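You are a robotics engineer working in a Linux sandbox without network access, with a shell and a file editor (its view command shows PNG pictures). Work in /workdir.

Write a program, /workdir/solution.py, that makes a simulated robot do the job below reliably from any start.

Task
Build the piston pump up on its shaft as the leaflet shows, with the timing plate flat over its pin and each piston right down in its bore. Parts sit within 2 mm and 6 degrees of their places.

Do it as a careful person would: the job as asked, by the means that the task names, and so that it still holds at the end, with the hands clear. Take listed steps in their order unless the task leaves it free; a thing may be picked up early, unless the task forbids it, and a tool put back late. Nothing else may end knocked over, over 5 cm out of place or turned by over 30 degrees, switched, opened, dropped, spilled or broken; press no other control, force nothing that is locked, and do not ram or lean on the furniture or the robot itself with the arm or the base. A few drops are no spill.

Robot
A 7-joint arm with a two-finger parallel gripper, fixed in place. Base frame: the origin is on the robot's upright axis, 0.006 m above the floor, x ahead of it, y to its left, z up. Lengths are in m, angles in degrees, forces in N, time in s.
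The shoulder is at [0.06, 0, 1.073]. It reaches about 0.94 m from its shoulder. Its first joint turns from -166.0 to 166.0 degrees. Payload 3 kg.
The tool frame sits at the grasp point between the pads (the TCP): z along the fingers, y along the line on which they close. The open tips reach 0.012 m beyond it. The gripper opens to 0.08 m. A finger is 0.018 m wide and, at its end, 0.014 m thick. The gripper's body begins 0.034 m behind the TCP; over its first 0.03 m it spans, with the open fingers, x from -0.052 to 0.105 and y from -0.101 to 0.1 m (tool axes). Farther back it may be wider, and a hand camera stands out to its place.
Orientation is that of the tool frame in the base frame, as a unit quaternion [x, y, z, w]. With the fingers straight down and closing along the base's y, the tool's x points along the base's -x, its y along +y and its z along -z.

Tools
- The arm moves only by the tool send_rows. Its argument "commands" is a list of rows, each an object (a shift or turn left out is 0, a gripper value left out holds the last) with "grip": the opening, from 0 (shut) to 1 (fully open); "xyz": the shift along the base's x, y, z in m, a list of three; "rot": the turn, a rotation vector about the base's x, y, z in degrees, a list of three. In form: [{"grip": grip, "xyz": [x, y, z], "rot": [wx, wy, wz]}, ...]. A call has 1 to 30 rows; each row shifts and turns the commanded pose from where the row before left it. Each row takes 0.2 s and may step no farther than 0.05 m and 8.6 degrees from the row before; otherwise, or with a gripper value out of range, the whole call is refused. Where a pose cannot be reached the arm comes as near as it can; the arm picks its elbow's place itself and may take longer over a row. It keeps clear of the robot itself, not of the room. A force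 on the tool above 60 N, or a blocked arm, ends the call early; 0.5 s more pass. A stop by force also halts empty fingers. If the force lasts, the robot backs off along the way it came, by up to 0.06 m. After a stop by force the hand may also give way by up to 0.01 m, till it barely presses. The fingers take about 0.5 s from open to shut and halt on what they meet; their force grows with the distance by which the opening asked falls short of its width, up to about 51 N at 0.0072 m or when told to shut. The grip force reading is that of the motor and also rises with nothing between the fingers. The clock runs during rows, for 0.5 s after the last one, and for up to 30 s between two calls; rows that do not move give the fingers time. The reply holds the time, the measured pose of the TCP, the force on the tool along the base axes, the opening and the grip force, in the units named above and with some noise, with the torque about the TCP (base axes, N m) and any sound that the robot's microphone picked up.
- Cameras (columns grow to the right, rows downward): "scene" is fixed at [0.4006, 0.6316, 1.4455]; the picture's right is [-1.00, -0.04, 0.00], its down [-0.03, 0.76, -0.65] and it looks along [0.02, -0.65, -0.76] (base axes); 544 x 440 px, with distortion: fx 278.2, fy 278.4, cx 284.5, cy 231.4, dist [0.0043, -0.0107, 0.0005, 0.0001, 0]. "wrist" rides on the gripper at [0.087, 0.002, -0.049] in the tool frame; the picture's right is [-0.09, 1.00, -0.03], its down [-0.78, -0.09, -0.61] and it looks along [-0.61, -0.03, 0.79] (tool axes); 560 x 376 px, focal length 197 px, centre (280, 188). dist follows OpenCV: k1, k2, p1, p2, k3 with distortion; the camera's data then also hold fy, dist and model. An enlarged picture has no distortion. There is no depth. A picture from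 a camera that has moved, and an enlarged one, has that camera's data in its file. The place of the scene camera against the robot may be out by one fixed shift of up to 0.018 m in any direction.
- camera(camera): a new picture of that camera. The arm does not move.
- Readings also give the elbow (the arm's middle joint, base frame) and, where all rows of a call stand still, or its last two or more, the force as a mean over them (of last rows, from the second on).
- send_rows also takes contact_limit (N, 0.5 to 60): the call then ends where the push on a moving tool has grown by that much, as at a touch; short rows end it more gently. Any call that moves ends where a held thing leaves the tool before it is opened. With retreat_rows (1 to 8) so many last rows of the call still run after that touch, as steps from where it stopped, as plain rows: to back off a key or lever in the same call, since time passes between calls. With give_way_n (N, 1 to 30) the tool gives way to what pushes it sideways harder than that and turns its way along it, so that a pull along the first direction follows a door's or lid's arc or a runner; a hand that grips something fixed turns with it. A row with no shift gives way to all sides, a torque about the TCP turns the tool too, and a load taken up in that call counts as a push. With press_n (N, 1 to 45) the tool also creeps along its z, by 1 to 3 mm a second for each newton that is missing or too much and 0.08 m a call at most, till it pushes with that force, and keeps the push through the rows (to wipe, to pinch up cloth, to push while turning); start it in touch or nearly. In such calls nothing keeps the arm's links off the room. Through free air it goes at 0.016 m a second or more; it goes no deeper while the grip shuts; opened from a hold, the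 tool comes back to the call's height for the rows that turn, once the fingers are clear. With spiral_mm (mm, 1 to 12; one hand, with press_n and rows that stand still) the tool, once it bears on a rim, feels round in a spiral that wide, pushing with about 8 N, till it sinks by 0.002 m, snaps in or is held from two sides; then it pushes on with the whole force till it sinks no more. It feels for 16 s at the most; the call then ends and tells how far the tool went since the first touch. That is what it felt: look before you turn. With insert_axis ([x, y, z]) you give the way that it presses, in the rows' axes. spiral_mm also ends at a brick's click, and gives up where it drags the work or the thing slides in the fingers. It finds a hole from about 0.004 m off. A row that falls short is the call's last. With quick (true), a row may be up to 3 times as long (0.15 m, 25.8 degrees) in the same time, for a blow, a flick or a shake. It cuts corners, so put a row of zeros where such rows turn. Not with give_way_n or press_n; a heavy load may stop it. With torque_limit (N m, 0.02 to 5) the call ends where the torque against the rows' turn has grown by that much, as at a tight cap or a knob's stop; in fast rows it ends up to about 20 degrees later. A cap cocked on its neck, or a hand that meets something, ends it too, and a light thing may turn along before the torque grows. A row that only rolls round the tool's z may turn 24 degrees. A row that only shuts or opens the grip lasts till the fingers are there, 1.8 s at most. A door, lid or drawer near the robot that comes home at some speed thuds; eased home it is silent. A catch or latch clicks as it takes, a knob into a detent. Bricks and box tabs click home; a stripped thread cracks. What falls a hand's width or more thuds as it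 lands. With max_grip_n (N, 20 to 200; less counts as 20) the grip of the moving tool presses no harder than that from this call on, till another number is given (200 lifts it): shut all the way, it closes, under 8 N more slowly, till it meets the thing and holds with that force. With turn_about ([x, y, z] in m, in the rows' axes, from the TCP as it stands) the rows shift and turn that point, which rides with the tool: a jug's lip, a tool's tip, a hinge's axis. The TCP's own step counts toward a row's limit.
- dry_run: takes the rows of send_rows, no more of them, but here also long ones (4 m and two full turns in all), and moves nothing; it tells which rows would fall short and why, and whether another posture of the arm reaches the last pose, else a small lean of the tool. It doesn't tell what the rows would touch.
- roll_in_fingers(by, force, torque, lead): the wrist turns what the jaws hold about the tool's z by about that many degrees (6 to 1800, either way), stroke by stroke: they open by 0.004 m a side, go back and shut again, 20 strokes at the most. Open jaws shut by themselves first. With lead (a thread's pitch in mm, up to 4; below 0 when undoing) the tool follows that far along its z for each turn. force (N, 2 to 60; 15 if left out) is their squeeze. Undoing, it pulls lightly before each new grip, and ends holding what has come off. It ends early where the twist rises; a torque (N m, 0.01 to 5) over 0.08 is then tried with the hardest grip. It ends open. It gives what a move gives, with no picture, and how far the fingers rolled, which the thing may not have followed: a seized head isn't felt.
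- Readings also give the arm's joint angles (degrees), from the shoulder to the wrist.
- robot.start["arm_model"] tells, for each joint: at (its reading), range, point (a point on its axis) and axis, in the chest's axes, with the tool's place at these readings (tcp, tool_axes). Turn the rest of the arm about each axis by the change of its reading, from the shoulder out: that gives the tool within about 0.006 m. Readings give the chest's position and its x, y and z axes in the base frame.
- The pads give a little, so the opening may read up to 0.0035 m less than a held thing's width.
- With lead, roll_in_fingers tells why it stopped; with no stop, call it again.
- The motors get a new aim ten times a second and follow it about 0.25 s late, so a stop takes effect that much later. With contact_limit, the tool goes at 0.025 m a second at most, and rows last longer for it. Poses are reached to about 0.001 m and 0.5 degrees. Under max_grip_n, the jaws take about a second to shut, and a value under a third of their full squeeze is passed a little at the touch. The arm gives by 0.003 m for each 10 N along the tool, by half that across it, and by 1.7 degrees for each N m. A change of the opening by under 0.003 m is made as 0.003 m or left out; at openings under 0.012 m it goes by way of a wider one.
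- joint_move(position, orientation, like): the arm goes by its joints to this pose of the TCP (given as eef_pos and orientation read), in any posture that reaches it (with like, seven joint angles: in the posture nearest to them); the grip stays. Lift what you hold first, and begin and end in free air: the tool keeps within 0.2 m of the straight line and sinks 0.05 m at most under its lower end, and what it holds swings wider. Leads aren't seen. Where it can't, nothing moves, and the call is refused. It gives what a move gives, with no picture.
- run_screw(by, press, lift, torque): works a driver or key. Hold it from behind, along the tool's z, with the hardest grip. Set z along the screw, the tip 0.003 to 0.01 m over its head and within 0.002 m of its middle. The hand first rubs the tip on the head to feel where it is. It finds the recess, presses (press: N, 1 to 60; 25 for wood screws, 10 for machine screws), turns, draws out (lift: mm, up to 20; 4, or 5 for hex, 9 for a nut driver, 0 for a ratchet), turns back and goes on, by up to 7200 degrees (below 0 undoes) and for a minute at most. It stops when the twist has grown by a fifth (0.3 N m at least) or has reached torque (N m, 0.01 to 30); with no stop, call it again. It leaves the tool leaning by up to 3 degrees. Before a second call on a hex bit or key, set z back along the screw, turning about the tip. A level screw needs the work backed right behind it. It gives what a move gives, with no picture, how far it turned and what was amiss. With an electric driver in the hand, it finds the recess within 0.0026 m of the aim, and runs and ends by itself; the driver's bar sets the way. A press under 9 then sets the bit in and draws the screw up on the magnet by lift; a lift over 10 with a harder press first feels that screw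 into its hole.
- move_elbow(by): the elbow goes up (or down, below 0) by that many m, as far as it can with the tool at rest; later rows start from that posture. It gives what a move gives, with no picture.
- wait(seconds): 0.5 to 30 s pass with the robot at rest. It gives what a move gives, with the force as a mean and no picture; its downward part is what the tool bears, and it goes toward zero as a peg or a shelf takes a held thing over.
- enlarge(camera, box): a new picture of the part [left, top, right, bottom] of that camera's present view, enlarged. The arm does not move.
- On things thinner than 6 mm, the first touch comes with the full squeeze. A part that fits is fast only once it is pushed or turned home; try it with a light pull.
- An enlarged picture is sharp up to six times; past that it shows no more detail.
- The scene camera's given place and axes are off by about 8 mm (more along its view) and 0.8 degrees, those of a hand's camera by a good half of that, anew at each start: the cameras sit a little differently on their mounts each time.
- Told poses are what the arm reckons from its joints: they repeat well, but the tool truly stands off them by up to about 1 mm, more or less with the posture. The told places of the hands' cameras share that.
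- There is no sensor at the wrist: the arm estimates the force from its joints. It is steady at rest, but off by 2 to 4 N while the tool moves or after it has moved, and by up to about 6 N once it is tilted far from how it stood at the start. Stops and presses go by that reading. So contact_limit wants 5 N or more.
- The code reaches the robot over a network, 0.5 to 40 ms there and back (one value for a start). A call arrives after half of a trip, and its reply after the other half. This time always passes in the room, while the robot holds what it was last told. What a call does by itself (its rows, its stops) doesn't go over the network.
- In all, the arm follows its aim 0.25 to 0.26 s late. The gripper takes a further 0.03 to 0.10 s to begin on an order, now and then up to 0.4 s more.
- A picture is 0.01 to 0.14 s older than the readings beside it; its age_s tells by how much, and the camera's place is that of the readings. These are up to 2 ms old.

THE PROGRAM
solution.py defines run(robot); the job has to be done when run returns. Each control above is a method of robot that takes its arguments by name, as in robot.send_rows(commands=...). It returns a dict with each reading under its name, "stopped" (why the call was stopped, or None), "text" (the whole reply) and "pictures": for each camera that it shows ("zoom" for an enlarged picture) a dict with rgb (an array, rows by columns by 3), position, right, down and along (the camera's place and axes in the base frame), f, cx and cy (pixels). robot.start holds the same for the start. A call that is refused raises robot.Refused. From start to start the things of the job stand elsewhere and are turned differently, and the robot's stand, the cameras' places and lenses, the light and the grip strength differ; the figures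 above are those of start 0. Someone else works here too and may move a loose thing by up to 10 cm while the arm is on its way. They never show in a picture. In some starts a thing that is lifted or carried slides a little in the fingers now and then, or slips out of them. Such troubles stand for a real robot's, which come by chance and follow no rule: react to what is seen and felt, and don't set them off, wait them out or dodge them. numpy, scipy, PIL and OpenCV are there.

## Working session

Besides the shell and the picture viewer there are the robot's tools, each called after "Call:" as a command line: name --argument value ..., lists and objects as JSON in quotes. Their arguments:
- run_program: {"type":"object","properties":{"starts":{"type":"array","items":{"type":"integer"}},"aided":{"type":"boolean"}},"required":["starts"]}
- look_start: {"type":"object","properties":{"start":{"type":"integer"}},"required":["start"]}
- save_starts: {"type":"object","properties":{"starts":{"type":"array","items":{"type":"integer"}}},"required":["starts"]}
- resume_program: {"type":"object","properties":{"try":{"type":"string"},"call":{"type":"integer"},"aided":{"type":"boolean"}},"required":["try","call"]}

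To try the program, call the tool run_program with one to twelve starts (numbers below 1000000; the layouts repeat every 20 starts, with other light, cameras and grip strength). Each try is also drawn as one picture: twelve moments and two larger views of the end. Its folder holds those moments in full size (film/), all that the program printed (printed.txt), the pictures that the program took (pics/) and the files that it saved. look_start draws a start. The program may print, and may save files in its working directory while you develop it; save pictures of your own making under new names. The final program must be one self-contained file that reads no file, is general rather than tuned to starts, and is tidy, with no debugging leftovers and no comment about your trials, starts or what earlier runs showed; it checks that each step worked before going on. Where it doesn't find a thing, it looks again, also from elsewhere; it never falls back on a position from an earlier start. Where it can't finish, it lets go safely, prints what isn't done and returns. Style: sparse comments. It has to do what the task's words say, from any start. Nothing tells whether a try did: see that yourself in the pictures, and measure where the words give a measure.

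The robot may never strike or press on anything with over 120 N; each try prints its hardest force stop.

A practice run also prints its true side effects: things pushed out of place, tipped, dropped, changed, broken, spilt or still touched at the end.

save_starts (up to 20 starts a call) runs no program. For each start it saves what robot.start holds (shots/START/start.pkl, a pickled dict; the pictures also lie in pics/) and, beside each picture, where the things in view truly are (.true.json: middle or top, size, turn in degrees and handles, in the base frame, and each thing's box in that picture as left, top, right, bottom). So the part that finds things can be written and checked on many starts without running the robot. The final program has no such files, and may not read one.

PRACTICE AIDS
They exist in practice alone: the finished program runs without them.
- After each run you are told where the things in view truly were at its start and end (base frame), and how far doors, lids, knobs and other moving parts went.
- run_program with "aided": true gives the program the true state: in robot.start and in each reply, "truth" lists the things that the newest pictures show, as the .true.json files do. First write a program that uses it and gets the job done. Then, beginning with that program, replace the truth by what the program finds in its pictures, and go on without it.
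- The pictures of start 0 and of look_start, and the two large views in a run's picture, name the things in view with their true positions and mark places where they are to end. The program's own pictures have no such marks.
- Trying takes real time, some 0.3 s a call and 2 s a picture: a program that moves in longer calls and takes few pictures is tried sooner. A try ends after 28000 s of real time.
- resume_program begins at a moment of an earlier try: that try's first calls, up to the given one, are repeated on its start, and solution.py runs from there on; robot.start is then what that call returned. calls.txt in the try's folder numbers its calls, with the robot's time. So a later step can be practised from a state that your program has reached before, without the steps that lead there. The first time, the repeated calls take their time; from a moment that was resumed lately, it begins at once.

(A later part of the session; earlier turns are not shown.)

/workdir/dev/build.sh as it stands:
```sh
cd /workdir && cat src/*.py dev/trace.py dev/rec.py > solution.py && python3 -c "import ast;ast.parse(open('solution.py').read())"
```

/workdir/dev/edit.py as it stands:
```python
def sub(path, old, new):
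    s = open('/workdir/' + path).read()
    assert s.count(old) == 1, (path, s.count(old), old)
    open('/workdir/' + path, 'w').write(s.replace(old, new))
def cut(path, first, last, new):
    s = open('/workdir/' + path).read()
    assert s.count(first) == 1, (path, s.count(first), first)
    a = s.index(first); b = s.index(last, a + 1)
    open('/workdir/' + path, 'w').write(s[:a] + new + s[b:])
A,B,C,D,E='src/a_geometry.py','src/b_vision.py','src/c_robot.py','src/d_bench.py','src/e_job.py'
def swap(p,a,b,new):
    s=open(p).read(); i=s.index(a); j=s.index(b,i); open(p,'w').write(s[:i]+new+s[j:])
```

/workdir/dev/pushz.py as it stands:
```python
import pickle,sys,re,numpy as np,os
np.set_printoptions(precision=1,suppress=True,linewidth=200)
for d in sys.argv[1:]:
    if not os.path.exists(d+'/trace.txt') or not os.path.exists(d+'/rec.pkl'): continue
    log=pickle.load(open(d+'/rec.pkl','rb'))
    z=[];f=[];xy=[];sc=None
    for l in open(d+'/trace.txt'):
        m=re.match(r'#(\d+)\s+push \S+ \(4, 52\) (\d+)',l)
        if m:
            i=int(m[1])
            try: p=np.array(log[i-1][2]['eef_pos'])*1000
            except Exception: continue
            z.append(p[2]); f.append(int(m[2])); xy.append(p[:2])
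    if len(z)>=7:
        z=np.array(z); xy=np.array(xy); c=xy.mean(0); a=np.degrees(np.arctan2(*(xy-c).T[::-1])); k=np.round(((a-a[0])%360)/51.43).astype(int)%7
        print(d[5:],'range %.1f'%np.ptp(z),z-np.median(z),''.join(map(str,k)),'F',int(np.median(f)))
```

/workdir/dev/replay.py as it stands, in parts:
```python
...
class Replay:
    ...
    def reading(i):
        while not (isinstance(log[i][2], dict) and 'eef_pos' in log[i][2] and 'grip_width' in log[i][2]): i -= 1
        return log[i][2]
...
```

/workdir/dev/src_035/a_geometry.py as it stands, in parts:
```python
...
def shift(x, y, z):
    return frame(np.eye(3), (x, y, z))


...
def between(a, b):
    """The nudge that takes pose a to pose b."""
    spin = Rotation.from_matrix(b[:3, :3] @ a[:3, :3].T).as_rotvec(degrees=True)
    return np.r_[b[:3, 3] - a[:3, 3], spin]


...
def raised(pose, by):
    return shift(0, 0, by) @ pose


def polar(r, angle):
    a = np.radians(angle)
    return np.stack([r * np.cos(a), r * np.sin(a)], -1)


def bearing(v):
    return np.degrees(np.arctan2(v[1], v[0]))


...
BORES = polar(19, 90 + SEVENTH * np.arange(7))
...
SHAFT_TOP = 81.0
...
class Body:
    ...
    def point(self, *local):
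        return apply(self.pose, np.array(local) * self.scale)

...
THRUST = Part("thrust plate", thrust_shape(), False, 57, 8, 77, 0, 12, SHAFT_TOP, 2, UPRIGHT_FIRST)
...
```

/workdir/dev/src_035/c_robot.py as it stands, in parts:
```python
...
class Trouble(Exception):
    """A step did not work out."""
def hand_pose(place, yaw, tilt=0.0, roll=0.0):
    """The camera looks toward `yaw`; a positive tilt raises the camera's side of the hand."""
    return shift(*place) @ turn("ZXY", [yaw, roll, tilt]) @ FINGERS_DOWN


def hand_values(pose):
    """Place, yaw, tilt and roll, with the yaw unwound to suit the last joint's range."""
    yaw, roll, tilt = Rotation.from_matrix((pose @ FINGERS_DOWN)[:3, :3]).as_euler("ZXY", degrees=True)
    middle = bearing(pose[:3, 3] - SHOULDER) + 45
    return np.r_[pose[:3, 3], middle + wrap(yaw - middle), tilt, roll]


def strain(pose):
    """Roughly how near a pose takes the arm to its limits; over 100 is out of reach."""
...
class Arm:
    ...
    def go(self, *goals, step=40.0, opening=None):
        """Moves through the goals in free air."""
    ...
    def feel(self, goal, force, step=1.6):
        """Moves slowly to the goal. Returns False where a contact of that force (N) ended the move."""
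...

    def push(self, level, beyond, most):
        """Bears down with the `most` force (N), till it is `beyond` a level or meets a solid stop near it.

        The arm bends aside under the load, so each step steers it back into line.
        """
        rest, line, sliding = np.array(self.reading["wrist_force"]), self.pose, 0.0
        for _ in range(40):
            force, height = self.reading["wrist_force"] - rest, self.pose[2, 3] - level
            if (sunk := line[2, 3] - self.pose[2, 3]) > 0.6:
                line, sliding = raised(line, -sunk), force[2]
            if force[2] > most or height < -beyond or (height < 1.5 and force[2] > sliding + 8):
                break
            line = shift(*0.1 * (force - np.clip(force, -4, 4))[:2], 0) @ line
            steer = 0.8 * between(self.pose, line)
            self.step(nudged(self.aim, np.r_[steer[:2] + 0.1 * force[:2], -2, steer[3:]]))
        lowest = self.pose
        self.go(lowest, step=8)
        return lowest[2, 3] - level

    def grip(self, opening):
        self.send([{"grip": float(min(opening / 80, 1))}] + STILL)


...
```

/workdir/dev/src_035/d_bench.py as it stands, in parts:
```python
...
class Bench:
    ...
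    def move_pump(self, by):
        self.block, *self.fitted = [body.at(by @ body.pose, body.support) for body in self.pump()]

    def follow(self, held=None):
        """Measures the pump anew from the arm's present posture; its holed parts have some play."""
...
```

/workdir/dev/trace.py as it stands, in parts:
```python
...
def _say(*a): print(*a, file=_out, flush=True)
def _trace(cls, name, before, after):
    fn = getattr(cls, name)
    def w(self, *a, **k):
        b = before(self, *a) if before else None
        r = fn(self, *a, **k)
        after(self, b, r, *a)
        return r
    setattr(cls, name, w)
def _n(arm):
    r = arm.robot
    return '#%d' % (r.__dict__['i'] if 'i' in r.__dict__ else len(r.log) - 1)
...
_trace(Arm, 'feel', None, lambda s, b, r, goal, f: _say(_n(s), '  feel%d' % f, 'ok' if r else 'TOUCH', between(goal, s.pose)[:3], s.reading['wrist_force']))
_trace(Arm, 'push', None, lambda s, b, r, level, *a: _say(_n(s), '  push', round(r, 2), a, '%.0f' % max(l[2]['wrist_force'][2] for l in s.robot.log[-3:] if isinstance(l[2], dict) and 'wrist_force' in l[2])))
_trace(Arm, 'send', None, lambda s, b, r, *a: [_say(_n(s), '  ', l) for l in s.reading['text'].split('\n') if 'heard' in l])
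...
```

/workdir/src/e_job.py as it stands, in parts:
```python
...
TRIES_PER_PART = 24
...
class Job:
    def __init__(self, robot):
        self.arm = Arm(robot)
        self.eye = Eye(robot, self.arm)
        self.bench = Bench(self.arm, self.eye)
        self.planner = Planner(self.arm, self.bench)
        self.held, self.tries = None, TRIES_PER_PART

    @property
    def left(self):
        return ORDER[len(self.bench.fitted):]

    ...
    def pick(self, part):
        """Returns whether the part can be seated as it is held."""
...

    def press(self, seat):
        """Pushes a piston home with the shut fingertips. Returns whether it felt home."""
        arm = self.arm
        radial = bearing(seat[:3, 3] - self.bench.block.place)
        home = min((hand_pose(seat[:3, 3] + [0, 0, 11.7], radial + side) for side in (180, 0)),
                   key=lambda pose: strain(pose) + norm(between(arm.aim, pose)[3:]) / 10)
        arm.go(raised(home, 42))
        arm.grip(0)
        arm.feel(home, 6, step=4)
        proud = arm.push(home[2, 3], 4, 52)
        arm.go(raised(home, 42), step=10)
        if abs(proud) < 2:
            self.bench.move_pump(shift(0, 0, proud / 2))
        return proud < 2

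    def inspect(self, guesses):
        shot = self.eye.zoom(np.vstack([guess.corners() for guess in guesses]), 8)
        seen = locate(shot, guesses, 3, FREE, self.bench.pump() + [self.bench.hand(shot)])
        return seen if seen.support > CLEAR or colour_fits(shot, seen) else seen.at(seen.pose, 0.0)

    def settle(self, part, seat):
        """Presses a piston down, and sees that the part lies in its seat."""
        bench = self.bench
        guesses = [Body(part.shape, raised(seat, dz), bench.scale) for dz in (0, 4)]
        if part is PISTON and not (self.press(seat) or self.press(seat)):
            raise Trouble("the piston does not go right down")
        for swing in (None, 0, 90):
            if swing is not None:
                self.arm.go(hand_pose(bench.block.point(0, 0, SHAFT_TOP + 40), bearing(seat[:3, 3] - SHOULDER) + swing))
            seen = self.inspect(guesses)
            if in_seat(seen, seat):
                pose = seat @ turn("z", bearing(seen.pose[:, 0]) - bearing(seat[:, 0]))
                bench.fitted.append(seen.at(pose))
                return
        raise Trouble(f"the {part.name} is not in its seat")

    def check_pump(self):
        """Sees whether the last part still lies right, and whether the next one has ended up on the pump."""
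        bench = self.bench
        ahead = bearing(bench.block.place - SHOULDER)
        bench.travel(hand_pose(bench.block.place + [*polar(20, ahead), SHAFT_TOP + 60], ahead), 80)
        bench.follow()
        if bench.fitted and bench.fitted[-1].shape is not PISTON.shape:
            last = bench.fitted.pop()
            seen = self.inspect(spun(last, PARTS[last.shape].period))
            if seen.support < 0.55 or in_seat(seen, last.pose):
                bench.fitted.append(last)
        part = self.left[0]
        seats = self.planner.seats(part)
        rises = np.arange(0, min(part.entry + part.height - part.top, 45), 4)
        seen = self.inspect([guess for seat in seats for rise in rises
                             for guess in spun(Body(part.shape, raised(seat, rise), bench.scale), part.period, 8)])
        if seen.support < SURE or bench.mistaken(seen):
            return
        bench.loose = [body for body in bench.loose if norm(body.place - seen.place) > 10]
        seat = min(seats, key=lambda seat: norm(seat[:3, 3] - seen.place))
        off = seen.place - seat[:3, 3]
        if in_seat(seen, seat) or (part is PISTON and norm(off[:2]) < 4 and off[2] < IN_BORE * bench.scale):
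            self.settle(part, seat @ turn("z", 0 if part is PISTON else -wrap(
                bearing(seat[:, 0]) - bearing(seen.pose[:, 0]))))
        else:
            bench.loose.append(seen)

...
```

```bash
cd /workdir && cp -r src dev/src_036 && python3 - <<'E'
exec(open('dev/edit.py').read())
sub(C,'''    def push(self, level, beyond, most):
        """Bears down with the `most` force (N), till it is `beyond` a level or meets a solid stop near it.

        The arm bends aside under the load, so each step steers it back into line.
        """
        rest, line, sliding = np.array(self.reading["wrist_force"]), self.pose, 0.0
''','''    def push(self, level, beyond, most, sliding=0.0):
        """Bears down with the `most` force (N), till it is `beyond` a level or meets a solid stop near it.

        A solid stop bears clearly more than the `sliding` force. Returns the height left, and that force.
        The arm bends aside under the load, so each step steers it back into line.
        """
        rest, line = np.array(self.reading["wrist_force"]), self.pose
''')
sub(C,'line, sliding = raised(line, -sunk), force[2]','line, sliding = raised(line, -sunk), max(sliding, force[2])')
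sub(C,'        return lowest[2, 3] - level\n','        return lowest[2, 3] - level, sliding\n')
swap(E,'    def press(self, seat):','    def inspect(self','''    def press(self, seat, again=False):
        """Pushes a piston home with the shut fingertips. Returns whether it felt home.

        When pushing `again`, they bear on its outer side only, clear of its neighbours.
        """
        arm = self.arm
        radial = bearing(seat[:3, 3] - self.bench.block.place)
        place = seat[:3, 3] + [*polar(10.3 * again, radial), 11.7]
        home = min((hand_pose(place, radial + side) for side in (180, 0)),
                   key=lambda pose: strain(pose) + norm(between(arm.aim, pose)[3:]) / 10)
        arm.go(raised(home, 42))
        arm.grip(0)
        arm.feel(home, 6, step=4)
        proud, sliding = arm.push(home[2, 3], 4, 52, self.tightness * again)
        self.tightness = max(self.tightness, sliding)
        arm.go(raised(home, 42), step=10)
        if abs(proud) < 2:
            self.bench.move_pump(shift(0, 0, proud / 2))
        return proud < 2

    def press_round(self):
        """A piston that rubs in the retainer tips it and lifts the others, so each gets a second push."""
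        while self.pressed_twice < len(BORES):
            if not self.press(self.bench.fitted[-1 - self.pressed_twice].pose, again=True):
                raise Trouble("a piston does not stay right down")
            self.pressed_twice += 1

''')
sub(E,'(self.press(seat) or self.press(seat))','(self.press(seat) or self.press(seat, again=True))')
sub(E,'''        self.held, self.tries = None, TRIES_PER_PART
''','''        self.held, self.tries = None, TRIES_PER_PART
        self.tightness, self.pressed_twice = 0.0, 0
''')
sub(E,'''        part = self.left[0]
        if self.pick(part):''','''        part = self.left[0]
        if part is THRUST:
            self.press_round()
        if self.pick(part):''')
sub('dev/trace.py',"'  push', round(r, 2), a, ","'  push', round(r[0], 2), a[:2], 'sl%.0f/%.0f' % (sum(a[2:]), r[1]), ")
open('dev/trace.py','a').write('''def _true_pistons(s, *a):
    if 'truth' in s.arm.robot.start:
        c = s.bench.block.place
        s.arm.go(hand_pose(s.bench.block.point(0, 0, SHAFT_TOP + 60), hand_values(s.arm.aim)[3]))
        t = [x for x in s.arm.robot.camera(camera='wrist')['truth'] if 'slipper' in x['name']]
        _say(_n(s.arm), 'TRUE', sorted((round(bearing(1000 * np.array(x['centre']) - c)), round(norm((1000 * np.array(x['centre']) - c)[:2])), round(1000 * (x['centre'][2] + sum(x['foot_top_z'])) / 3, 1)) for x in t))
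_trace(Job, 'press_round', _true_pistons, _true_pistons)
''')
E
sed -i 's/\\(4, 52\\) (\\d+)/\\(4, 52\\) (?:sl\\S+ )?(\\d+)/' dev/pushz.py; grep -n "re.match" dev/pushz.py; sh dev/build.sh
```

```text
8:        m=re.match(r'#(\d+)\s+push \S+ \(4, 52\) (?:sl\S+ )?(\d+)',l)
```

Call:
run_program --starts '[90,45,77,82]' --aided true

```text
start 90: the program ran to its end; ended at 929 s after 797 calls; force stops 0; side effects: none; picture: runs/037_start90/film.png
truly, at the start (base frame, m): timing plate middle [0.641, 0.372, 0.755], turned -17.0 degrees; piston barrel middle [0.598, 0.195, 0.763], turned -113.0 degrees; retainer guide middle [0.431, 0.451, 0.751], turned 52.0 degrees; retainer plate middle [0.59, 0.452, 0.754], turned -46.0 degrees; thrust plate middle [0.852, -0.062, 0.756], turned -57.0 degrees; slipper piston middle [0.794, 0.142, 0.77], turned -57.0 degrees; slipper piston middle [0.818, 0.106, 0.77], turned -57.0 degrees; slipper piston middle [0.842, 0.069, 0.77], turned -57.0 degrees; slipper piston middle [0.899, 0.013, 0.77], turned -132.0 degrees; slipper piston middle [0.675, 0.051, 0.77], turned -48.0 degrees; slipper piston middle [0.75, 0.019, 0.77], turned -63.0 degrees; slipper piston middle [0.807, -0.003, 0.77], turned -176.0 degrees
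truly, at the end (base frame, m): timing plate middle [0.749, 0.26, 0.787], turned -59.0 degrees; piston barrel middle [0.749, 0.26, 0.809], turned -109.0 degrees; retainer plate middle [0.749, 0.26, 0.837], turned -57.0 degrees; thrust plate middle [0.749, 0.26, 0.853], turned -123.0 degrees; slipper piston middle [0.755, 0.243, 0.823], turned -37.0 degrees; slipper piston middle [0.739, 0.245, 0.823], turned -42.0 degrees; port block middle [0.748, 0.26, 0.803], turned -57.0 degrees; piston pump board middle [0.676, 0.214, 0.75], turned -57.0 degrees; leaflet middle [0.906, 0.378, 0.869], turned -62.0 degrees
stopped in row 6: the held thing left the tool; the commanded pose is now the measured one
stopped in row 3: the held thing left the tool; the commanded pose is now the measured one

start 45: the program ran to its end; ended at 746 s after 640 calls; force stops 0; side effects: none; picture: runs/037_start45/film.png
truly, at the start (base frame, m): timing plate middle [0.595, 0.342, 0.759], turned -19.0 degrees; piston barrel middle [0.456, 0.287, 0.768], turned -95.0 degrees; retainer guide middle [0.58, 0.254, 0.755], turned 57.0 degrees; retainer plate middle [0.547, 0.424, 0.758], turned -48.0 degrees; thrust plate middle [0.79, -0.1, 0.76], turned -59.0 degrees; slipper piston middle [0.691, 0.106, 0.775], turned 15.0 degrees; slipper piston middle [0.762, 0.069, 0.775], turned -59.0 degrees; slipper piston middle [0.784, 0.031, 0.775], turned -59.0 degrees; slipper piston middle [0.863, -0.035, 0.775], turned 4.0 degrees; slipper piston middle [0.657, -0.006, 0.775], turned -57.0 degrees; slipper piston middle [0.679, -0.042, 0.775], turned -128.0 degrees; slipper piston middle [0.712, -0.053, 0.775], turned -52.0 degrees
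truly, at the end (base frame, m): timing plate middle [0.698, 0.225, 0.791], turned -59.0 degrees; piston barrel middle [0.698, 0.226, 0.813], turned -110.0 degrees; retainer plate middle [0.699, 0.225, 0.842], turned -58.0 degrees; thrust plate middle [0.698, 0.225, 0.858], turned -29.0 degrees; slipper piston middle [0.681, 0.224, 0.828], turned -131.0 degrees; slipper piston middle [0.704, 0.209, 0.828], turned -2.0 degrees; slipper piston middle [0.686, 0.238, 0.828], turned -29.0 degrees; slipper piston middle [0.689, 0.211, 0.828], turned -88.0 degrees; port block middle [0.698, 0.225, 0.807], turned -59.0 degrees; piston pump board middle [0.624, 0.183, 0.754], turned -59.0 degrees; leaflet middle [0.956, 0.291, 0.874], turned -58.0 degrees

start 77: the program ran to its end; ended at 786 s after 672 calls; force stops 0; side effects: none; picture: runs/037_start77/film.png
truly, at the start (base frame, m): timing plate middle [0.403, 0.486, 0.751], turned 9.0 degrees; piston barrel middle [0.166, 0.395, 0.76], turned -172.0 degrees; retainer guide middle [0.514, 0.281, 0.747], turned -45.0 degrees; retainer plate middle [0.321, 0.536, 0.75], turned -20.0 degrees; thrust plate middle [0.789, 0.184, 0.752], turned -31.0 degrees; slipper piston middle [0.645, 0.345, 0.767], turned -31.0 degrees; slipper piston middle [0.649, 0.29, 0.767], turned -114.0 degrees; slipper piston middle [0.762, 0.318, 0.767], turned -67.0 degrees; slipper piston middle [0.721, 0.26, 0.767], turned -82.0 degrees; slipper piston middle [0.594, 0.241, 0.767], turned -128.0 degrees; slipper piston middle [0.64, 0.196, 0.767], turned 172.0 degrees; slipper piston middle [0.697, 0.118, 0.767], turned -108.0 degrees
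truly, at the end (base frame, m): timing plate middle [0.551, 0.433, 0.784], turned -31.0 degrees; piston barrel middle [0.552, 0.433, 0.806], turned 175.0 degrees; retainer plate middle [0.552, 0.433, 0.835], turned -31.0 degrees; thrust plate middle [0.552, 0.433, 0.851], turned -11.0 degrees; slipper piston middle [0.534, 0.439, 0.821], turned 53.0 degrees; slipper piston middle [0.565, 0.42, 0.821], turned -69.0 degrees; slipper piston middle [0.537, 0.423, 0.821], turned -112.0 degrees; slipper piston middle [0.55, 0.414, 0.821], turned -108.0 degrees; port block middle [0.552, 0.432, 0.8], turned -31.0 degrees; piston pump board middle [0.506, 0.358, 0.746], turned -31.0 degrees; leaflet middle [0.596, 0.696, 0.866], turned -38.0 degrees

start 82: the program ran to its end; ended at 603 s after 423 calls; force stops 0; side effects: none; picture: runs/037_start82/film.png
truly, at the start (base frame, m): timing plate middle [0.377, 0.541, 0.75], turned 1.0 degrees; piston barrel middle [0.443, 0.388, 0.759], turned -25.0 degrees; retainer guide middle [0.275, 0.436, 0.746], turned -79.0 degrees; retainer plate middle [0.299, 0.603, 0.749], turned -28.0 degrees; thrust plate middle [0.734, 0.194, 0.751], turned -9.0 degrees; slipper piston middle [0.605, 0.364, 0.766], turned -39.0 degrees; slipper piston middle [0.641, 0.336, 0.766], turned -39.0 degrees; slipper piston middle [0.714, 0.343, 0.766], turned -159.0 degrees; slipper piston middle [0.666, 0.245, 0.766], turned -44.0 degrees; slipper piston middle [0.567, 0.255, 0.766], turned 169.0 degrees; slipper piston middle [0.582, 0.21, 0.766], turned 178.0 degrees; slipper piston middle [0.636, 0.17, 0.766], turned 85.0 degrees; piston pump board middle [0.463, 0.395, 0.745], turned -39.0 degrees; port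 block middle [0.518, 0.464, 0.8], turned -39.0 degrees
truly, at the end (base frame, m): timing plate middle [0.519, 0.464, 0.784], turned -39.0 degrees; piston barrel middle [0.519, 0.464, 0.807], turned -39.0 degrees; retainer plate middle [0.519, 0.464, 0.837], turned -39.0 degrees; thrust plate middle [0.519, 0.464, 0.853], turned 16.0 degrees; slipper piston middle [0.531, 0.449, 0.822], turned -12.0 degrees; slipper piston middle [0.515, 0.446, 0.822], turned 170.0 degrees; port block middle [0.518, 0.464, 0.8], turned -39.0 degrees; piston pump board middle [0.464, 0.395, 0.745], turned -39.0 degrees; leaflet middle [0.698, 0.667, 0.864], turned -26.0 degrees
```

```bash
cd /workdir && python3 dev/pushz.py runs/037_*; for r in runs/037_*; do echo == $r; awk '/TRUE/{n++} n>=1 && /TRUE|push|feel6|TROUBLE/' $r/trace.txt | cut -c1-190 | head -18; done
```

```text
037_start45 range 1.7 [-0.1  0.1  0.3  0.   1.5  1.2  1.5  0.  -0.1 -0.2 -0.1  0.1 -0.1 -0.1] 04236155163240 F 47
037_start77 range 1.2 [-0.1  0.  -0.1  0.1  0.2  1.   1.   0.1  0.   0.1  0.  -0.2 -0.1 -0.1] 04235611653240 F 46
037_start82 range 0.2 [-0.1  0.   0.2  0.2  0.2 -0.1 -0.1  0.2 -0.1  0.  -0.1 -0.1  0.  -0.1] 03564211246530 F 13
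037_start90 range 0.8 [-0.2  0.4 -0.4  0.2  0.4  0.4 -0.2 -0.2 -0.1 -0.2  0.1  0.1  0.1 -0.1] 02516433461520 F 54
== runs/037_start45
#478 TRUE [(-178, 18, 829.0), (-126, 17, 829.0), (-69, 17, 829.0), (-16, 18, 828.0), (33, 19, 828.0), (81, 19, 828.0), (130, 19, 829.0)]
#481   feel6 ok [-0.04  0.14  0.21] [-1.0, 0.1, -0.6]
#496   push -0.99 (4, 52) sl37/37 47
#500   feel6 ok [0.11 0.23 0.66] [0.1, 1.2, 2.4]
#516   push -0.64 (4, 52) sl37/37 48
#520   feel6 ok [ 0.31 -0.7   1.69] [-1.5, -1.1, 3.7]
#535   push 0.09 (4, 52) sl37/37 51
#539   feel6 ok [ 0.53 -0.31 -0.33] [-0.1, -0.6, 0.2]
#555   push -0.63 (4, 52) sl37/37 48
#559   feel6 ok [-0.05 -0.3   0.43] [0.3, -0.8, 1.2]
#575   push 0.13 (4, 52) sl37/37 47
#579   feel6 ok [0.11 0.11 0.35] [-0.9, 0.2, -0.1]
#595   push -0.15 (4, 52) sl37/37 48
#599   feel6 TOUCH [-0.61 -0.63  1.6 ] [-0.1, 1.4, 0.6]
#615   push -0.1 (4, 52) sl37/37 48
#618 TRUE [(-122, 15, 828.0), (-65, 16, 828.0), (-15, 19, 828.0), (34, 20, 828.0), (79, 21, 828.0), (128, 18, 828.0), (179, 16, 828.0)]
#625   feel6 ok [-0.27 -0.18  0.18] [0.6, -0.6, 0.3]
== runs/037_start77
#512 TRUE [(-147, 17, 821.7), (-94, 17, 821.7), (-42, 19, 821.7), (8, 19, 821.7), (59, 19, 821.3), (109, 19, 821.0), (159, 18, 821.0)]
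#515   feel6 TOUCH [-0.04  0.33  0.53] [-0.4, -0.7, 1.7]
#530   push -0.47 (4, 52) sl36/36 47
#534   feel6 ok [-0.02 -0.08  0.98] [1.8, -2.1, 3.5]
#548   push -0.12 (4, 52) sl36/36 48
#552   feel6 ok [-0.1   0.29  0.18] [0.4, -1.5, 1.7]
#567   push -0.32 (4, 52) sl36/36 48
#571   feel6 ok [-0.1  -0.08  0.41] [-1.0, -1.5, 1.9]
#587   push -0.29 (4, 52) sl36/36 48
#591   feel6 ok [-0.24  0.11  0.79] [-0.4, -0.8, 2.5]
#607   push -0.51 (4, 52) sl36/36 49
#611   feel6 ok [-0.05  0.05  0.12] [1.5, 0.7, 2.1]
#626   push -0.18 (4, 52) sl36/36 46
#630   feel6 ok [ 0.02 -0.41  0.76] [0.3, 0.7, 4.0]
#646   push -0.34 (4, 52) sl36/36 51
#649 TRUE [(-148, 16, 821.0), (-91, 17, 821.0), (-38, 19, 821.0), (10, 20, 821.0), (58, 21, 821.0), (106, 19, 821.0), (155, 18, 821.0)]
#656   feel6 ok [-0.13 -0.24  0.29] [0.9, 0.7, 0.3]
== runs/037_start82
#337 TRUE [(-154, 18, 822.0), (-99, 19, 822.0), (-49, 20, 822.0), (0, 20, 822.0), (47, 19, 822.0), (100, 18, 822.0), (154, 18, 822.0)]
#340   feel6 ok [-0.22  0.52  0.21] [1.2, 2.2, -1.2]
#345   push 0.11 (4, 52) sl3/3 13
#349   feel6 ok [-0.43  0.07  0.11] [0.1, 1.7, -2.0]
#353   push -0.19 (4, 52) sl3/3 10
#357   feel6 ok [-0.01  0.08  0.11] [0.9, 2.5, -0.4]
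#362   push 0.11 (4, 52) sl3/3 13
#366   feel6 ok [-0.04  0.44  0.17] [0.4, 1.5, -1.5]
#371   push -0.03 (4, 52) sl3/3 12
#375   feel6 ok [-0.13  0.15  0.42] [2.2, 1.9, -2.1]
#380   push 0.02 (4, 52) sl3/3 12
#384   feel6 ok [0.49 0.21 0.28] [1.1, 0.7, 0.5]
#389   push 0.08 (4, 52) sl3/3 14
#393   feel6 ok [ 0.11  0.19 -0.02] [1.7, 0.7, -0.4]
#398   push -0.12 (4, 52) sl3/3 12
#401 TRUE [(-154, 18, 822.0), (-100, 18, 822.0), (-49, 20, 822.0), (0, 20, 822.0), (49, 20, 822.0), (100, 18, 822.0), (154, 18, 822.0)]
#408   feel6 ok [-0.08  0.2   0.11] [0.3, 1.0, -1.6]
== runs/037_start90
#564 TRUE [(-173, 18, 823.0), (-121, 18, 823.0), (-71, 17, 823.0), (-18, 18, 823.0), (33, 18, 823.0), (84, 18, 823.0), (136, 18, 823.0)]
#567   feel6 TOUCH [ 0.3  -0.33 -0.08] [1.8, 2.0, 3.9]
#586   push -0.48 (4, 52) sl42/42 55
#590   feel6 TOUCH [-0.25  0.05  0.52] [0.6, -0.1, 2.8]
#609   push 0.22 (4, 52) sl42/42 55
#613   feel6 ok [ 0.09 -0.23  0.44] [1.5, 1.3, 3.6]
#631   push -0.06 (4, 52) sl42/42 54
#635   feel6 TOUCH [-0.12 -0.3   0.71] [0.7, 1.0, 3.9]
#654   push 0.31 (4, 52) sl42/42 54
#658   feel6 ok [-0.31  0.13  0.05] [0.4, 0.0, 2.4]
#676   push -0.25 (4, 52) sl42/42 56
#680   feel6 ok [0.14 0.57 0.76] [1.4, 0.5, 4.8]
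#699   push 0.36 (4, 52) sl42/42 57
#703   feel6 ok [-0.01 -0.21  0.46] [2.3, 0.1, 3.8]
#722   push -0.24 (4, 52) sl42/52 56
#725 TRUE [(-172, 17, 823.0), (-123, 17, 823.0), (-68, 18, 823.0), (-17, 18, 823.0), (34, 19, 823.0), (82, 19, 823.0), (132, 18, 823.0)]
#732   feel6 ok [-0.39  0.07 -0.16] [1.9, -0.3, 2.7]
#737 TROUBLE stopped in row 6: the held thing left the tool; the commanded pose is now the measured one [823.  32. 889. 138.  15.   0.]
```

```bash
cd /workdir && python3 - <<'E'
exec(open('dev/edit.py').read())
sub(E,'''        while self.pressed_twice < len(BORES):
''','''        while self.pressed_twice < len(BORES):
            self.bench.follow()
''')
E
sh dev/build.sh; tail -32 runs/037_start90/trace.txt | cut -c1-170
```

```text
#613   feel6 ok [ 0.09 -0.23  0.44] [1.5, 1.3, 3.6]
#631   push -0.06 (4, 52) sl42/42 54
#635   feel6 TOUCH [-0.12 -0.3   0.71] [0.7, 1.0, 3.9]
#654   push 0.31 (4, 52) sl42/42 54
#658   feel6 ok [-0.31  0.13  0.05] [0.4, 0.0, 2.4]
#676   push -0.25 (4, 52) sl42/42 56
#680   feel6 ok [0.14 0.57 0.76] [1.4, 0.5, 4.8]
#699   push 0.36 (4, 52) sl42/42 57
#703   feel6 ok [-0.01 -0.21  0.46] [2.3, 0.1, 3.8]
#722   push -0.24 (4, 52) sl42/52 56
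#725 TRUE [(-172, 17, 823.0), (-123, 17, 823.0), (-68, 18, 823.0), (-17, 18, 823.0), (34, 19, 823.0), (82, 19, 823.0), (132, 18, 823.0)]
#730 APPROACH thru(853,-61,759 l0 0.72) [853. -62. 762. 154.  15.  -0.] 68 True
#732   feel6 ok [-0.39  0.07 -0.16] [1.9, -0.3, 2.7]
#735   feel22 ok [-0.19  0.07 -0.82] [1.4, 1.1, 0.9]
#737 TROUBLE stopped in row 6: the held thing left the tool; the commanded pose is now the measured one [823.  32. 889. 138.  15.   0.]
#744 TRUE [(-172, 17, 823.0), (-123, 17, 823.0), (-68, 18, 823.0), (-17, 18, 823.0), (34, 19, 823.0), (82, 19, 823.0), (132, 18, 823.0)]
#746 TRUE [(-172, 17, 823.0), (-123, 17, 823.0), (-68, 18, 823.0), (-17, 18, 823.0), (34, 19, 823.0), (82, 19, 823.0), (132, 18, 823.0)]
#756 APPROACH thru(848,-35,756 l11 0.67) [848. -34. 763. 128.  26.   5.] 68 True
#758   feel6 ok [ 0.39  0.2  -0.01] [1.3, 0.2, 3.7]
#761   feel22 ok [-0.21 -0.5  -0.15] [2.8, -0.4, -1.0]
#763 TROUBLE stopped in row 3: the held thing left the tool; the commanded pose is now the measured one [848. -34. 886. 128.  26.   5.]
#770 TRUE [(-172, 17, 823.0), (-123, 17, 823.0), (-68, 18, 823.0), (-17, 18, 823.0), (34, 19, 823.0), (82, 19, 823.0), (132, 18, 823.0)]
#772 TRUE [(-172, 17, 823.0), (-123, 17, 823.0), (-68, 18, 823.0), (-17, 18, 823.0), (34, 19, 823.0), (82, 19, 823.0), (132, 18, 823.0)]
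#780 APPROACH thru(855,-35,756 l11 0.66) [855. -35. 768. 167.  18.  11.] 68 True
#782   feel6 ok [-0.03 -0.19  0.72] [1.7, -0.1, 4.1]
#785   feel22 ok [-0.13 -0.39 -0.75] [1.6, -0.2, 0.0]
#788   follow [ 0.78  0.23 -0.  ] sup 1.00 [0.53 0.16] -1.7 sup 0.48
#789   in hand thru [-0.17  1.47 -0.27  0.22  0.17  0.04] sup 0.64 w 53.3
#791   feel13 ok [-0.04  0.24  0.12] [1.6, 0.2, 1.4]
#792   in hand thru [ 0.07  0.01 -0.08  0.    0.03 -0.03] sup 0.69 w 53.3
#795   inspect thru [ 0.43  0.19 -0.7   0.14  0.01  0.  ] sup 0.67
#795 FITTED 12
```

Call:
run_program --starts '[45,77,68,94]' --aided true

```text
start 45: the program ran to its end; ended at 765 s after 664 calls; force stops 0; side effects: none; picture: runs/038_start45/film.png
truly, at the start (base frame, m): timing plate middle [0.595, 0.342, 0.759], turned -19.0 degrees; piston barrel middle [0.456, 0.287, 0.768], turned -95.0 degrees; retainer guide middle [0.58, 0.254, 0.755], turned 57.0 degrees; retainer plate middle [0.547, 0.424, 0.758], turned -48.0 degrees; thrust plate middle [0.79, -0.1, 0.76], turned -59.0 degrees; slipper piston middle [0.691, 0.106, 0.775], turned 15.0 degrees; slipper piston middle [0.762, 0.069, 0.775], turned -59.0 degrees; slipper piston middle [0.784, 0.031, 0.775], turned -59.0 degrees; slipper piston middle [0.863, -0.035, 0.775], turned 4.0 degrees; slipper piston middle [0.657, -0.006, 0.775], turned -57.0 degrees; slipper piston middle [0.679, -0.042, 0.775], turned -128.0 degrees; slipper piston middle [0.712, -0.053, 0.775], turned -52.0 degrees
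truly, at the end (base frame, m): timing plate middle [0.698, 0.225, 0.791], turned -59.0 degrees; piston barrel middle [0.698, 0.226, 0.813], turned -111.0 degrees; retainer plate middle [0.698, 0.226, 0.842], turned -59.0 degrees; thrust plate middle [0.697, 0.225, 0.858], turned -29.0 degrees; slipper piston middle [0.686, 0.239, 0.828], turned 99.0 degrees; slipper piston middle [0.704, 0.209, 0.828], turned -4.0 degrees; slipper piston middle [0.68, 0.225, 0.828], turned 21.0 degrees; slipper piston middle [0.688, 0.211, 0.828], turned -91.0 degrees; port block middle [0.698, 0.226, 0.807], turned -59.0 degrees; piston pump board middle [0.624, 0.183, 0.754], turned -59.0 degrees; leaflet middle [0.956, 0.291, 0.874], turned -58.0 degrees
the barrel is no longer where it was

start 77: the program ran to its end; ended at 799 s after 694 calls; force stops 0; side effects: none; picture: runs/038_start77/film.png
truly, at the start (base frame, m): timing plate middle [0.403, 0.486, 0.751], turned 9.0 degrees; piston barrel middle [0.166, 0.395, 0.76], turned -172.0 degrees; retainer guide middle [0.514, 0.281, 0.747], turned -45.0 degrees; retainer plate middle [0.321, 0.536, 0.75], turned -20.0 degrees; thrust plate middle [0.789, 0.184, 0.752], turned -31.0 degrees; slipper piston middle [0.645, 0.345, 0.767], turned -31.0 degrees; slipper piston middle [0.649, 0.29, 0.767], turned -114.0 degrees; slipper piston middle [0.762, 0.318, 0.767], turned -67.0 degrees; slipper piston middle [0.721, 0.26, 0.767], turned -82.0 degrees; slipper piston middle [0.594, 0.241, 0.767], turned -128.0 degrees; slipper piston middle [0.64, 0.196, 0.767], turned 172.0 degrees; slipper piston middle [0.697, 0.118, 0.767], turned -108.0 degrees
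truly, at the end (base frame, m): timing plate middle [0.552, 0.433, 0.784], turned -31.0 degrees; piston barrel middle [0.553, 0.433, 0.806], turned 174.0 degrees; retainer plate middle [0.553, 0.433, 0.835], turned -32.0 degrees; thrust plate middle [0.553, 0.433, 0.851], turned -11.0 degrees; slipper piston middle [0.566, 0.42, 0.821], turned 30.0 degrees; slipper piston middle [0.537, 0.423, 0.821], turned -176.0 degrees; slipper piston middle [0.535, 0.439, 0.821], turned 13.0 degrees; slipper piston middle [0.551, 0.415, 0.821], turned -76.0 degrees; port block middle [0.553, 0.433, 0.8], turned -31.0 degrees; piston pump board middle [0.506, 0.358, 0.746], turned -31.0 degrees; leaflet middle [0.596, 0.696, 0.866], turned -38.0 degrees

start 68: the program ran to its end; ended at 816 s after 717 calls; force stops 0; side effects: none; picture: runs/038_start68/film.png
truly, at the start (base frame, m): timing plate middle [0.502, 0.463, 0.755], turned 2.0 degrees; piston barrel middle [0.333, 0.376, 0.764], turned 98.0 degrees; retainer guide middle [0.329, 0.511, 0.751], turned 175.0 degrees; retainer plate middle [0.425, 0.523, 0.754], turned -27.0 degrees; thrust plate middle [0.854, 0.114, 0.756], turned -38.0 degrees; slipper piston middle [0.728, 0.292, 0.771], turned -38.0 degrees; slipper piston middle [0.764, 0.265, 0.771], turned -38.0 degrees; slipper piston middle [0.799, 0.237, 0.771], turned -38.0 degrees; slipper piston middle [0.85, 0.236, 0.771], turned 21.0 degrees; slipper piston middle [0.673, 0.203, 0.771], turned 98.0 degrees; slipper piston middle [0.727, 0.158, 0.771], turned 90.0 degrees; slipper piston middle [0.8, 0.135, 0.771], turned 166.0 degrees; piston pump board middle [0.589, 0.321, 0.75], turned -38.0 degrees; port block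 middle [0.642, 0.389, 0.804], turned -38.0 degrees
truly, at the end (base frame, m): timing plate middle [0.645, 0.39, 0.788], turned -38.0 degrees; piston barrel middle [0.645, 0.391, 0.81], turned 64.0 degrees; retainer plate middle [0.645, 0.391, 0.84], turned -38.0 degrees; thrust plate middle [0.645, 0.39, 0.856], turned -127.0 degrees; slipper piston middle [0.641, 0.373, 0.825], turned 103.0 degrees; port block middle [0.644, 0.391, 0.804], turned -38.0 degrees; piston pump board middle [0.59, 0.322, 0.75], turned -38.0 degrees; leaflet middle [0.67, 0.621, 0.869], turned -40.0 degrees

start 94: the program ran to its end; ended at 773 s after 670 calls; force stops 0; side effects: none; picture: runs/038_start94/film.png
truly, at the start (base frame, m): timing plate middle [0.515, 0.369, 0.758], turned -15.0 degrees; piston barrel middle [0.345, 0.444, 0.767], turned 13.0 degrees; retainer guide middle [0.473, 0.212, 0.755], turned 47.0 degrees; retainer plate middle [0.461, 0.446, 0.757], turned -44.0 degrees; thrust plate middle [0.734, -0.061, 0.759], turned 31.0 degrees; slipper piston middle [0.674, 0.15, 0.774], turned -55.0 degrees; slipper piston middle [0.699, 0.114, 0.774], turned -55.0 degrees; slipper piston middle [0.723, 0.079, 0.774], turned -55.0 degrees; slipper piston middle [0.772, 0.02, 0.774], turned -60.0 degrees; slipper piston middle [0.583, 0.036, 0.774], turned -171.0 degrees; slipper piston middle [0.635, 0.027, 0.774], turned 113.0 degrees; slipper piston middle [0.66, -0.009, 0.774], turned 128.0 degrees; piston pump board middle [0.554, 0.215, 0.754], turned -55.0 degrees
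truly, at the end (base frame, m): timing plate middle [0.623, 0.262, 0.79], turned -56.0 degrees; piston barrel middle [0.623, 0.263, 0.812], turned -4.0 degrees; retainer plate middle [0.623, 0.263, 0.84], turned -55.0 degrees; thrust plate middle [0.623, 0.263, 0.855], turned 67.0 degrees; slipper piston middle [0.63, 0.246, 0.826], turned -35.0 degrees; slipper piston middle [0.606, 0.26, 0.826], turned -135.0 degrees; slipper piston middle [0.615, 0.248, 0.826], turned 84.0 degrees; port block middle [0.623, 0.263, 0.806], turned -55.0 degrees; piston pump board middle [0.555, 0.215, 0.754], turned -55.0 degrees; leaflet middle [0.889, 0.354, 0.873], turned -54.0 degrees
stopped in row 3: the held thing left the tool; the commanded pose is now the measured one
```

```bash
cd /workdir && python3 dev/pushz.py runs/038_*; for r in runs/038_*; do echo == $r; awk '/TRUE/{n++} n==1 && /TRUE|follow|TROUBLE/ || n==2 && /TRUE/' $r/trace.txt | cut -c1-160 | head -10; done; grep -B3 -A6 TROUBLE runs/038_start45/trace.txt | cut -c1-220
```

```text
038_start45 range 1.9 [ 0.   0.   0.   0.2  0.   1.5  1.6 -0.3 -0.1 -0.  -0.1 -0.2 -0.  -0. ] 03542166124530 F 47
038_start68 range 0.8 [ 0.  -0.1  0.2  0.6  0.5  0.7  0.5 -0.1  0.  -0.1 -0.1  0.1  0.  -0.1] 03561244216530 F 45
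038_start77 range 1.1 [ 0.1 -0.1  0.   0.7  0.1  0.7  0.6 -0.2 -0.1 -0.4  0.   0.2 -0.1  0. ] 05364122146350 F 49
038_start94 range 2.2 [ 0.2 -0.1  0.3  0.8  0.8  2.1  1.9  0.  -0.1  0.  -0.1 -0.1  0.   0. ] 03542611624530 F 44
== runs/038_start45
#493 TRUE [(-179, 18, 829.0), (-128, 17, 829.0), (-69, 16, 829.0), (-17, 18, 828.0), (34, 19, 828.0), (82, 20, 828.0), (130, 19, 828.0)]
#494   follow [ 0.35  0.52 -0.03] sup 1.00 [0.67 0.57] 0.9 sup 0.55
#514   follow [-0.17 -0.12  0.04] sup 1.00 [0.57 0.59] 0.7 sup 0.51
#535   follow [ 0.19 -0.83  0.08] sup 1.00 [0.43 0.6 ] -0.0 sup 0.60
#556   follow [ 0.43  0.98 -0.07] sup 1.00 [0.41 0.37] -0.2 sup 0.60
#578   follow [-0.5   0.08  0.1 ] sup 1.00 [0.57 0.35] -1.3 sup 0.60
#598   follow [ 0.58 -0.05 -0.08] sup 1.00 [0.57 0.37] 1.1 sup 0.57
#620   follow [-0.2  -0.02  0.02] sup 1.00 [0.37 0.33] -0.1 sup 0.59
#642 TRUE [(-126, 17, 828.0), (-69, 17, 828.0), (-16, 18, 828.0), (32, 19, 828.0), (81, 19, 828.0), (130, 19, 828.0), (179, 18, 828.0)]
== runs/038_start68
#544 TRUE [(-157, 18, 826.0), (-102, 17, 826.0), (-46, 18, 826.0), (6, 19, 826.0), (54, 20, 826.0), (101, 19, 826.0), (152, 19, 826.0)]
#545   follow [ 0.15 -0.29 -0.02] sup 1.00 [0.26 0.57] -0.2 sup 0.57
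#565   follow [0.38 0.46 0.01] sup 1.00 [0.18 0.55] 2.6 sup 0.68
#586   follow [-0.    0.38  0.08] sup 1.00 [0.42 0.43] 5.7 sup 0.69
#607   follow [ 0.29  0.28 -0.01] sup 1.00 [0.52 0.38] -0.2 sup 0.64
#629   follow [-0.21 -0.27 -0.06] sup 1.00 [0.24 0.26] -0.0 sup 0.66
#651   follow [0.22 0.6  0.01] sup 1.00 [0.32 0.38] -0.0 sup 0.62
#672   follow [-0.02 -0.54 -0.02] sup 1.00 [0.33 0.51] 0.9 sup 0.63
#695 TRUE [(-158, 18, 825.3), (-101, 17, 825.3), (-50, 18, 825.3), (4, 19, 825.3), (53, 19, 825.3), (100, 20, 825.3), (150, 19, 825.3)]
== runs/038_start77
#524 TRUE [(-149, 17, 821.3), (-93, 18, 821.0), (-40, 18, 821.0), (9, 19, 821.3), (56, 20, 821.7), (108, 19, 821.7), (156, 17, 821.3)]
#525   follow [ 0.2   0.47 -0.05] sup 1.00 [0.23 0.32] -1.0 sup 0.52
#545   follow [ 0.45  0.35 -0.02] sup 1.00 [0.32 0.35] 2.6 sup 0.55
#566   follow [ 0.18  0.19 -0.06] sup 1.00 [0.47 0.13] -0.9 sup 0.61
#586   follow [-0.02  0.25  0.11] sup 1.00 [0.1  0.14] -0.4 sup 0.52
#608   follow [ 0.63  0.06 -0.12] sup 1.00 [0.07 0.19] -0.7 sup 0.60
#628   follow [0.08 0.57 0.03] sup 1.00 [0.12 0.4 ] 1.5 sup 0.55
#649   follow [-0.07 -0.59  0.01] sup 1.00 [0.25 0.22] 1.5 sup 0.54
#672 TRUE [(-147, 18, 821.0), (-94, 18, 821.0), (-44, 19, 821.0), (6, 19, 821.0), (56, 19, 821.3), (108, 18, 821.0), (161, 18, 821.0)]
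== runs/038_start94
#489 TRUE [(-172, 17, 826.3), (-119, 18, 826.3), (-66, 18, 826.3), (-17, 18, 826.3), (35, 19, 827.7), (86, 18, 827.7), (135, 18, 827.7)]
#490   follow [-0.29  0.21  0.06] sup 1.00 [0.22 0.26] -0.8 sup 0.54
#510   follow [ 0.29 -0.2  -0.11] sup 1.00 [0.25 0.17] 0.2 sup 0.66
#530   follow [ 0.03 -0.27  0.06] sup 1.00 [0.29 0.22] -1.2 sup 0.63
#549   follow [0.01 0.18 0.01] sup 1.00 [0.42 0.32] -1.1 sup 0.67
#568   follow [ 0.83 -0.25 -0.  ] sup 1.00 [0.2  0.45] -0.8 sup 0.62
#587   follow [-0.07  0.18 -0.01] sup 1.00 [0.19 0.42] -1.1 sup 0.64
#606   follow [-0.08  0.08  0.03] sup 1.00 [0.42 0.42] -0.2 sup 0.60
#627 TRUE [(-172, 18, 825.7), (-120, 17, 825.7), (-68, 18, 825.7), (-14, 18, 825.7), (36, 18, 826.0), (85, 18, 825.7), (134, 18, 825.7)]
#58   in hand timi [-0.05  0.01  0.01  0.2   0.17  0.25] sup 0.77 w 53.0
#61   inspect timi [ 0.06 -0.48 -0.31 -0.47 -0.16  0.22] sup 0.87
#61 FITTED 1
#66 TROUBLE the barrel is no longer where it was [456. 287. 816.  84.   0.   0.]
#75 APPROACH barr(483,209,786 l0 0.80) [483. 210. 788.  75.  -0.  -0.] 67 True
#77   feel6 ok [-0.02  0.08  0.39] [-0.1, 0.9, -1.0]
#80   feel22 ok [-0.02  0.08 -0.29] [0.5, 0.8, -6.2]
#83   follow [0.13 0.07 0.02] sup 1.00
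#84   in hand barr [-0.02 -0.04 -0.32  0.01  0.11 -0.04] sup 0.76 w 52.7
#87   feel13 ok [0.16 0.01 0.22] [0.5, 0.4, -3.6]
```

```bash
cd /workdir && python3 - <<'E'
exec(open('dev/edit.py').read())
sub(E,'''        if abs(proud) < 2:
            self.bench.move_pump''','''        if -3.5 < proud < 1:
            self.bench.move_pump''')
E
cp -r src dev/src_039; cat src/*.py > solution.py; python3 - <<'E'
import ast,re,collections
s=open('/workdir/solution.py').read(); t=ast.parse(s)
names=collections.Counter(re.findall(r'[A-Za-z_]\w*',s))
defs=[n.name for n in ast.walk(t) if isinstance(n,(ast.FunctionDef,ast.ClassDef))]+[n.id for n in ast.walk(t) if isinstance(n,ast.Name) and isinstance(n.ctx,ast.Store)]+[a.asname or a.name for n in ast.walk(t) if isinstance(n,(ast.Import,ast.ImportFrom)) for a in n.names]
print('unused',sorted({d for d in defs if names[d]==1}))
print('long',[i+1 for i,l in enumerate(s.split('\n')) if len(l)>120], len(s.split('\n')))
print(re.findall(r'open\(|pickle|truth|imwrite|imread|sleep',s))
print('\n'.join(l.strip() for l in s.split('\n') if re.search(r'#|print\(',l)))
E
sed -n 1,134p src/a_geometry.py
```

```text
unused []
long [] 1682
[]
# ---------------------------------------------------------------- geometry
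# ---------------------------------------------------------------- shapes
# Of a face that is turned away or seen edge-on, only the outer rim can show.
# The shaft is longer than the fingers: for the timing plate it has to pass beside the palm.
# ---------------------------------------------------------------- vision
# The end of a barrel on its side mirrors the mat, which makes its edges faint.
# ---------------------------------------------------------------- arm and camera
# The commanded pose isn't told: it is the mean of what the arm settles at.
# ---------------------------------------------------------------- the bench
# Cut off by the picture's border, a piston's head and the guide look alike.
# Seen end-on, a small part is a mere ring that tells nothing of how it leans.
# Its lit side makes the head seem higher than it is.
# ---------------------------------------------------------------- planning
# `direct`: the part can be seated without setting it down for another grasp.
# ---------------------------------------------------------------- the job
print(trouble)
print("Not fitted: " + ", ".join(part.name for part in self.left))
"""Builds the piston pump up on its shaft, guided by the wrist camera.

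Lengths are in mm, angles in degrees, poses are 4 x 4 matrices. A part's frame
lies in the middle of its top face, the port block's in the middle of its port face.
"""
import functools
import itertools
from collections import namedtuple

import cv2
import numpy as np
from numpy.lib.stride_tricks import sliding_window_view
from numpy.linalg import inv, norm
from scipy.optimize import least_squares
from scipy.spatial.transform import Rotation

BENCH_HEIGHT = 750.0
USUAL_SCALE = 0.965
SEVENTH = 360 / 7


# ---------------------------------------------------------------- geometry

def frame(axes, origin=(0, 0, 0)):
    pose = np.eye(4)
    pose[:3, :3], pose[:3, 3] = axes, origin
    return pose


def shift(x, y, z):
    return frame(np.eye(3), (x, y, z))


def turn(axes, angles):
    return frame(Rotation.from_euler(axes, angles, degrees=True).as_matrix())


def twist(v):
    return frame(Rotation.from_rotvec(v[3:6], degrees=True).as_matrix(), v[:3])


def nudged(pose, v):
    """The pose shifted, and turned about its own origin, along the outer axes."""
    return frame(twist(v)[:3, :3] @ pose[:3, :3], pose[:3, 3] + v[:3])


def between(a, b):
    """The nudge that takes pose a to pose b."""
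    spin = Rotation.from_matrix(b[:3, :3] @ a[:3, :3].T).as_rotvec(degrees=True)
    return np.r_[b[:3, 3] - a[:3, 3], spin]


def apply(pose, points):
    return np.asarray(points, float) @ pose[:3, :3].T + pose[:3, 3]


def raised(pose, by):
    return shift(0, 0, by) @ pose


def polar(r, angle):
    a = np.radians(angle)
    return np.stack([r * np.cos(a), r * np.sin(a)], -1)


def bearing(v):
    return np.degrees(np.arctan2(v[1], v[0]))


def wrap(angle, period=360):
    return (angle + period / 2) % period - period / 2


def lean(pose):
    return np.degrees(np.arccos(np.clip(pose[2, 2], -1, 1)))


def solid(r, bottom, top, at=(0, 0), half=(0, 0)):
    """An upright prism: a rectangle of the given half sides, grown by r."""
    return np.array([*at, *half, r, bottom, top], float)


def distance(prism, points):
    x, y, a, b, r, bottom, top = prism
    dx, dy = abs(points[..., 0] - x) - a, abs(points[..., 1] - y) - b
    side = np.hypot(np.maximum(dx, 0), np.maximum(dy, 0)) + np.minimum(np.maximum(dx, dy), 0) - r
    end = np.maximum(bottom - points[..., 2], points[..., 2] - top)
    return np.hypot(np.maximum(side, 0), np.maximum(end, 0)) + np.minimum(np.maximum(side, end), 0)


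# ---------------------------------------------------------------- shapes

class Shape:
    """Edge samples (point, tangent, side from which it shows) and solids, at nominal size."""

    def __init__(self, *solids):
        self.solids = solids
        self.edges = np.zeros((0, 9))
        self.walls = []

    def ring(self, r, z, at=(0, 0), face=(0, 1), n=32, span=(0, 360)):
        u = polar(1, span[0] + (np.arange(n) + 0.5) / n * (span[1] - span[0]))
        one = np.ones(n)
        rows = np.c_[at + r * u, z * one, -u[:, 1], u[:, 0], 0 * one, face[0] * u, face[1] * one]
        self.edges = np.vstack([self.edges, rows])

    def line(self, a, b, face, n):
        a, b = np.array(a, float), np.array(b, float)
        rows = [np.r_[p, (b - a) / norm(b - a), face] for p in np.linspace(a, b, n + 2)[1:-1]]
        self.edges = np.vstack([self.edges, rows])

    def polygon(self, sides, r, z, first, at=(0, 0), face=(0, 1), n=4):
        step = 360 / sides
        for a in first + step * np.arange(sides):
            self.line([*(at + polar(r, a)), z], [*(at + polar(r, a + step)), z],
                      [*polar(face[0], a + step / 2), face[1]], n)

    def rim(self, r, chamfer, z=0, **arc):
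        self.ring(r - chamfer, z, **arc)
        self.ring(r, z - chamfer, face=(1, 0.8), **arc)

    def hole(self, r, chamfer, z=0, **arc):
        self.ring(r + chamfer, z, **arc)
        self.ring(r, z - chamfer, face=(-1, 0.8), **arc)

    def underside(self, face, height):
        """Adds the edges of another shape's top face as the bottom face."""
        self.edges = np.vstack([self.edges, face.edges * np.tile([1, 1, -1], 3) - height * np.eye(9)[2]])

    def facing(self, eye):
        rows = [self.edges]
        for r, bottom, top, n in self.walls:
            if norm(eye[:2]) > 2 * r:
                off = np.degrees(np.arccos(r / norm(eye[:2])))
```

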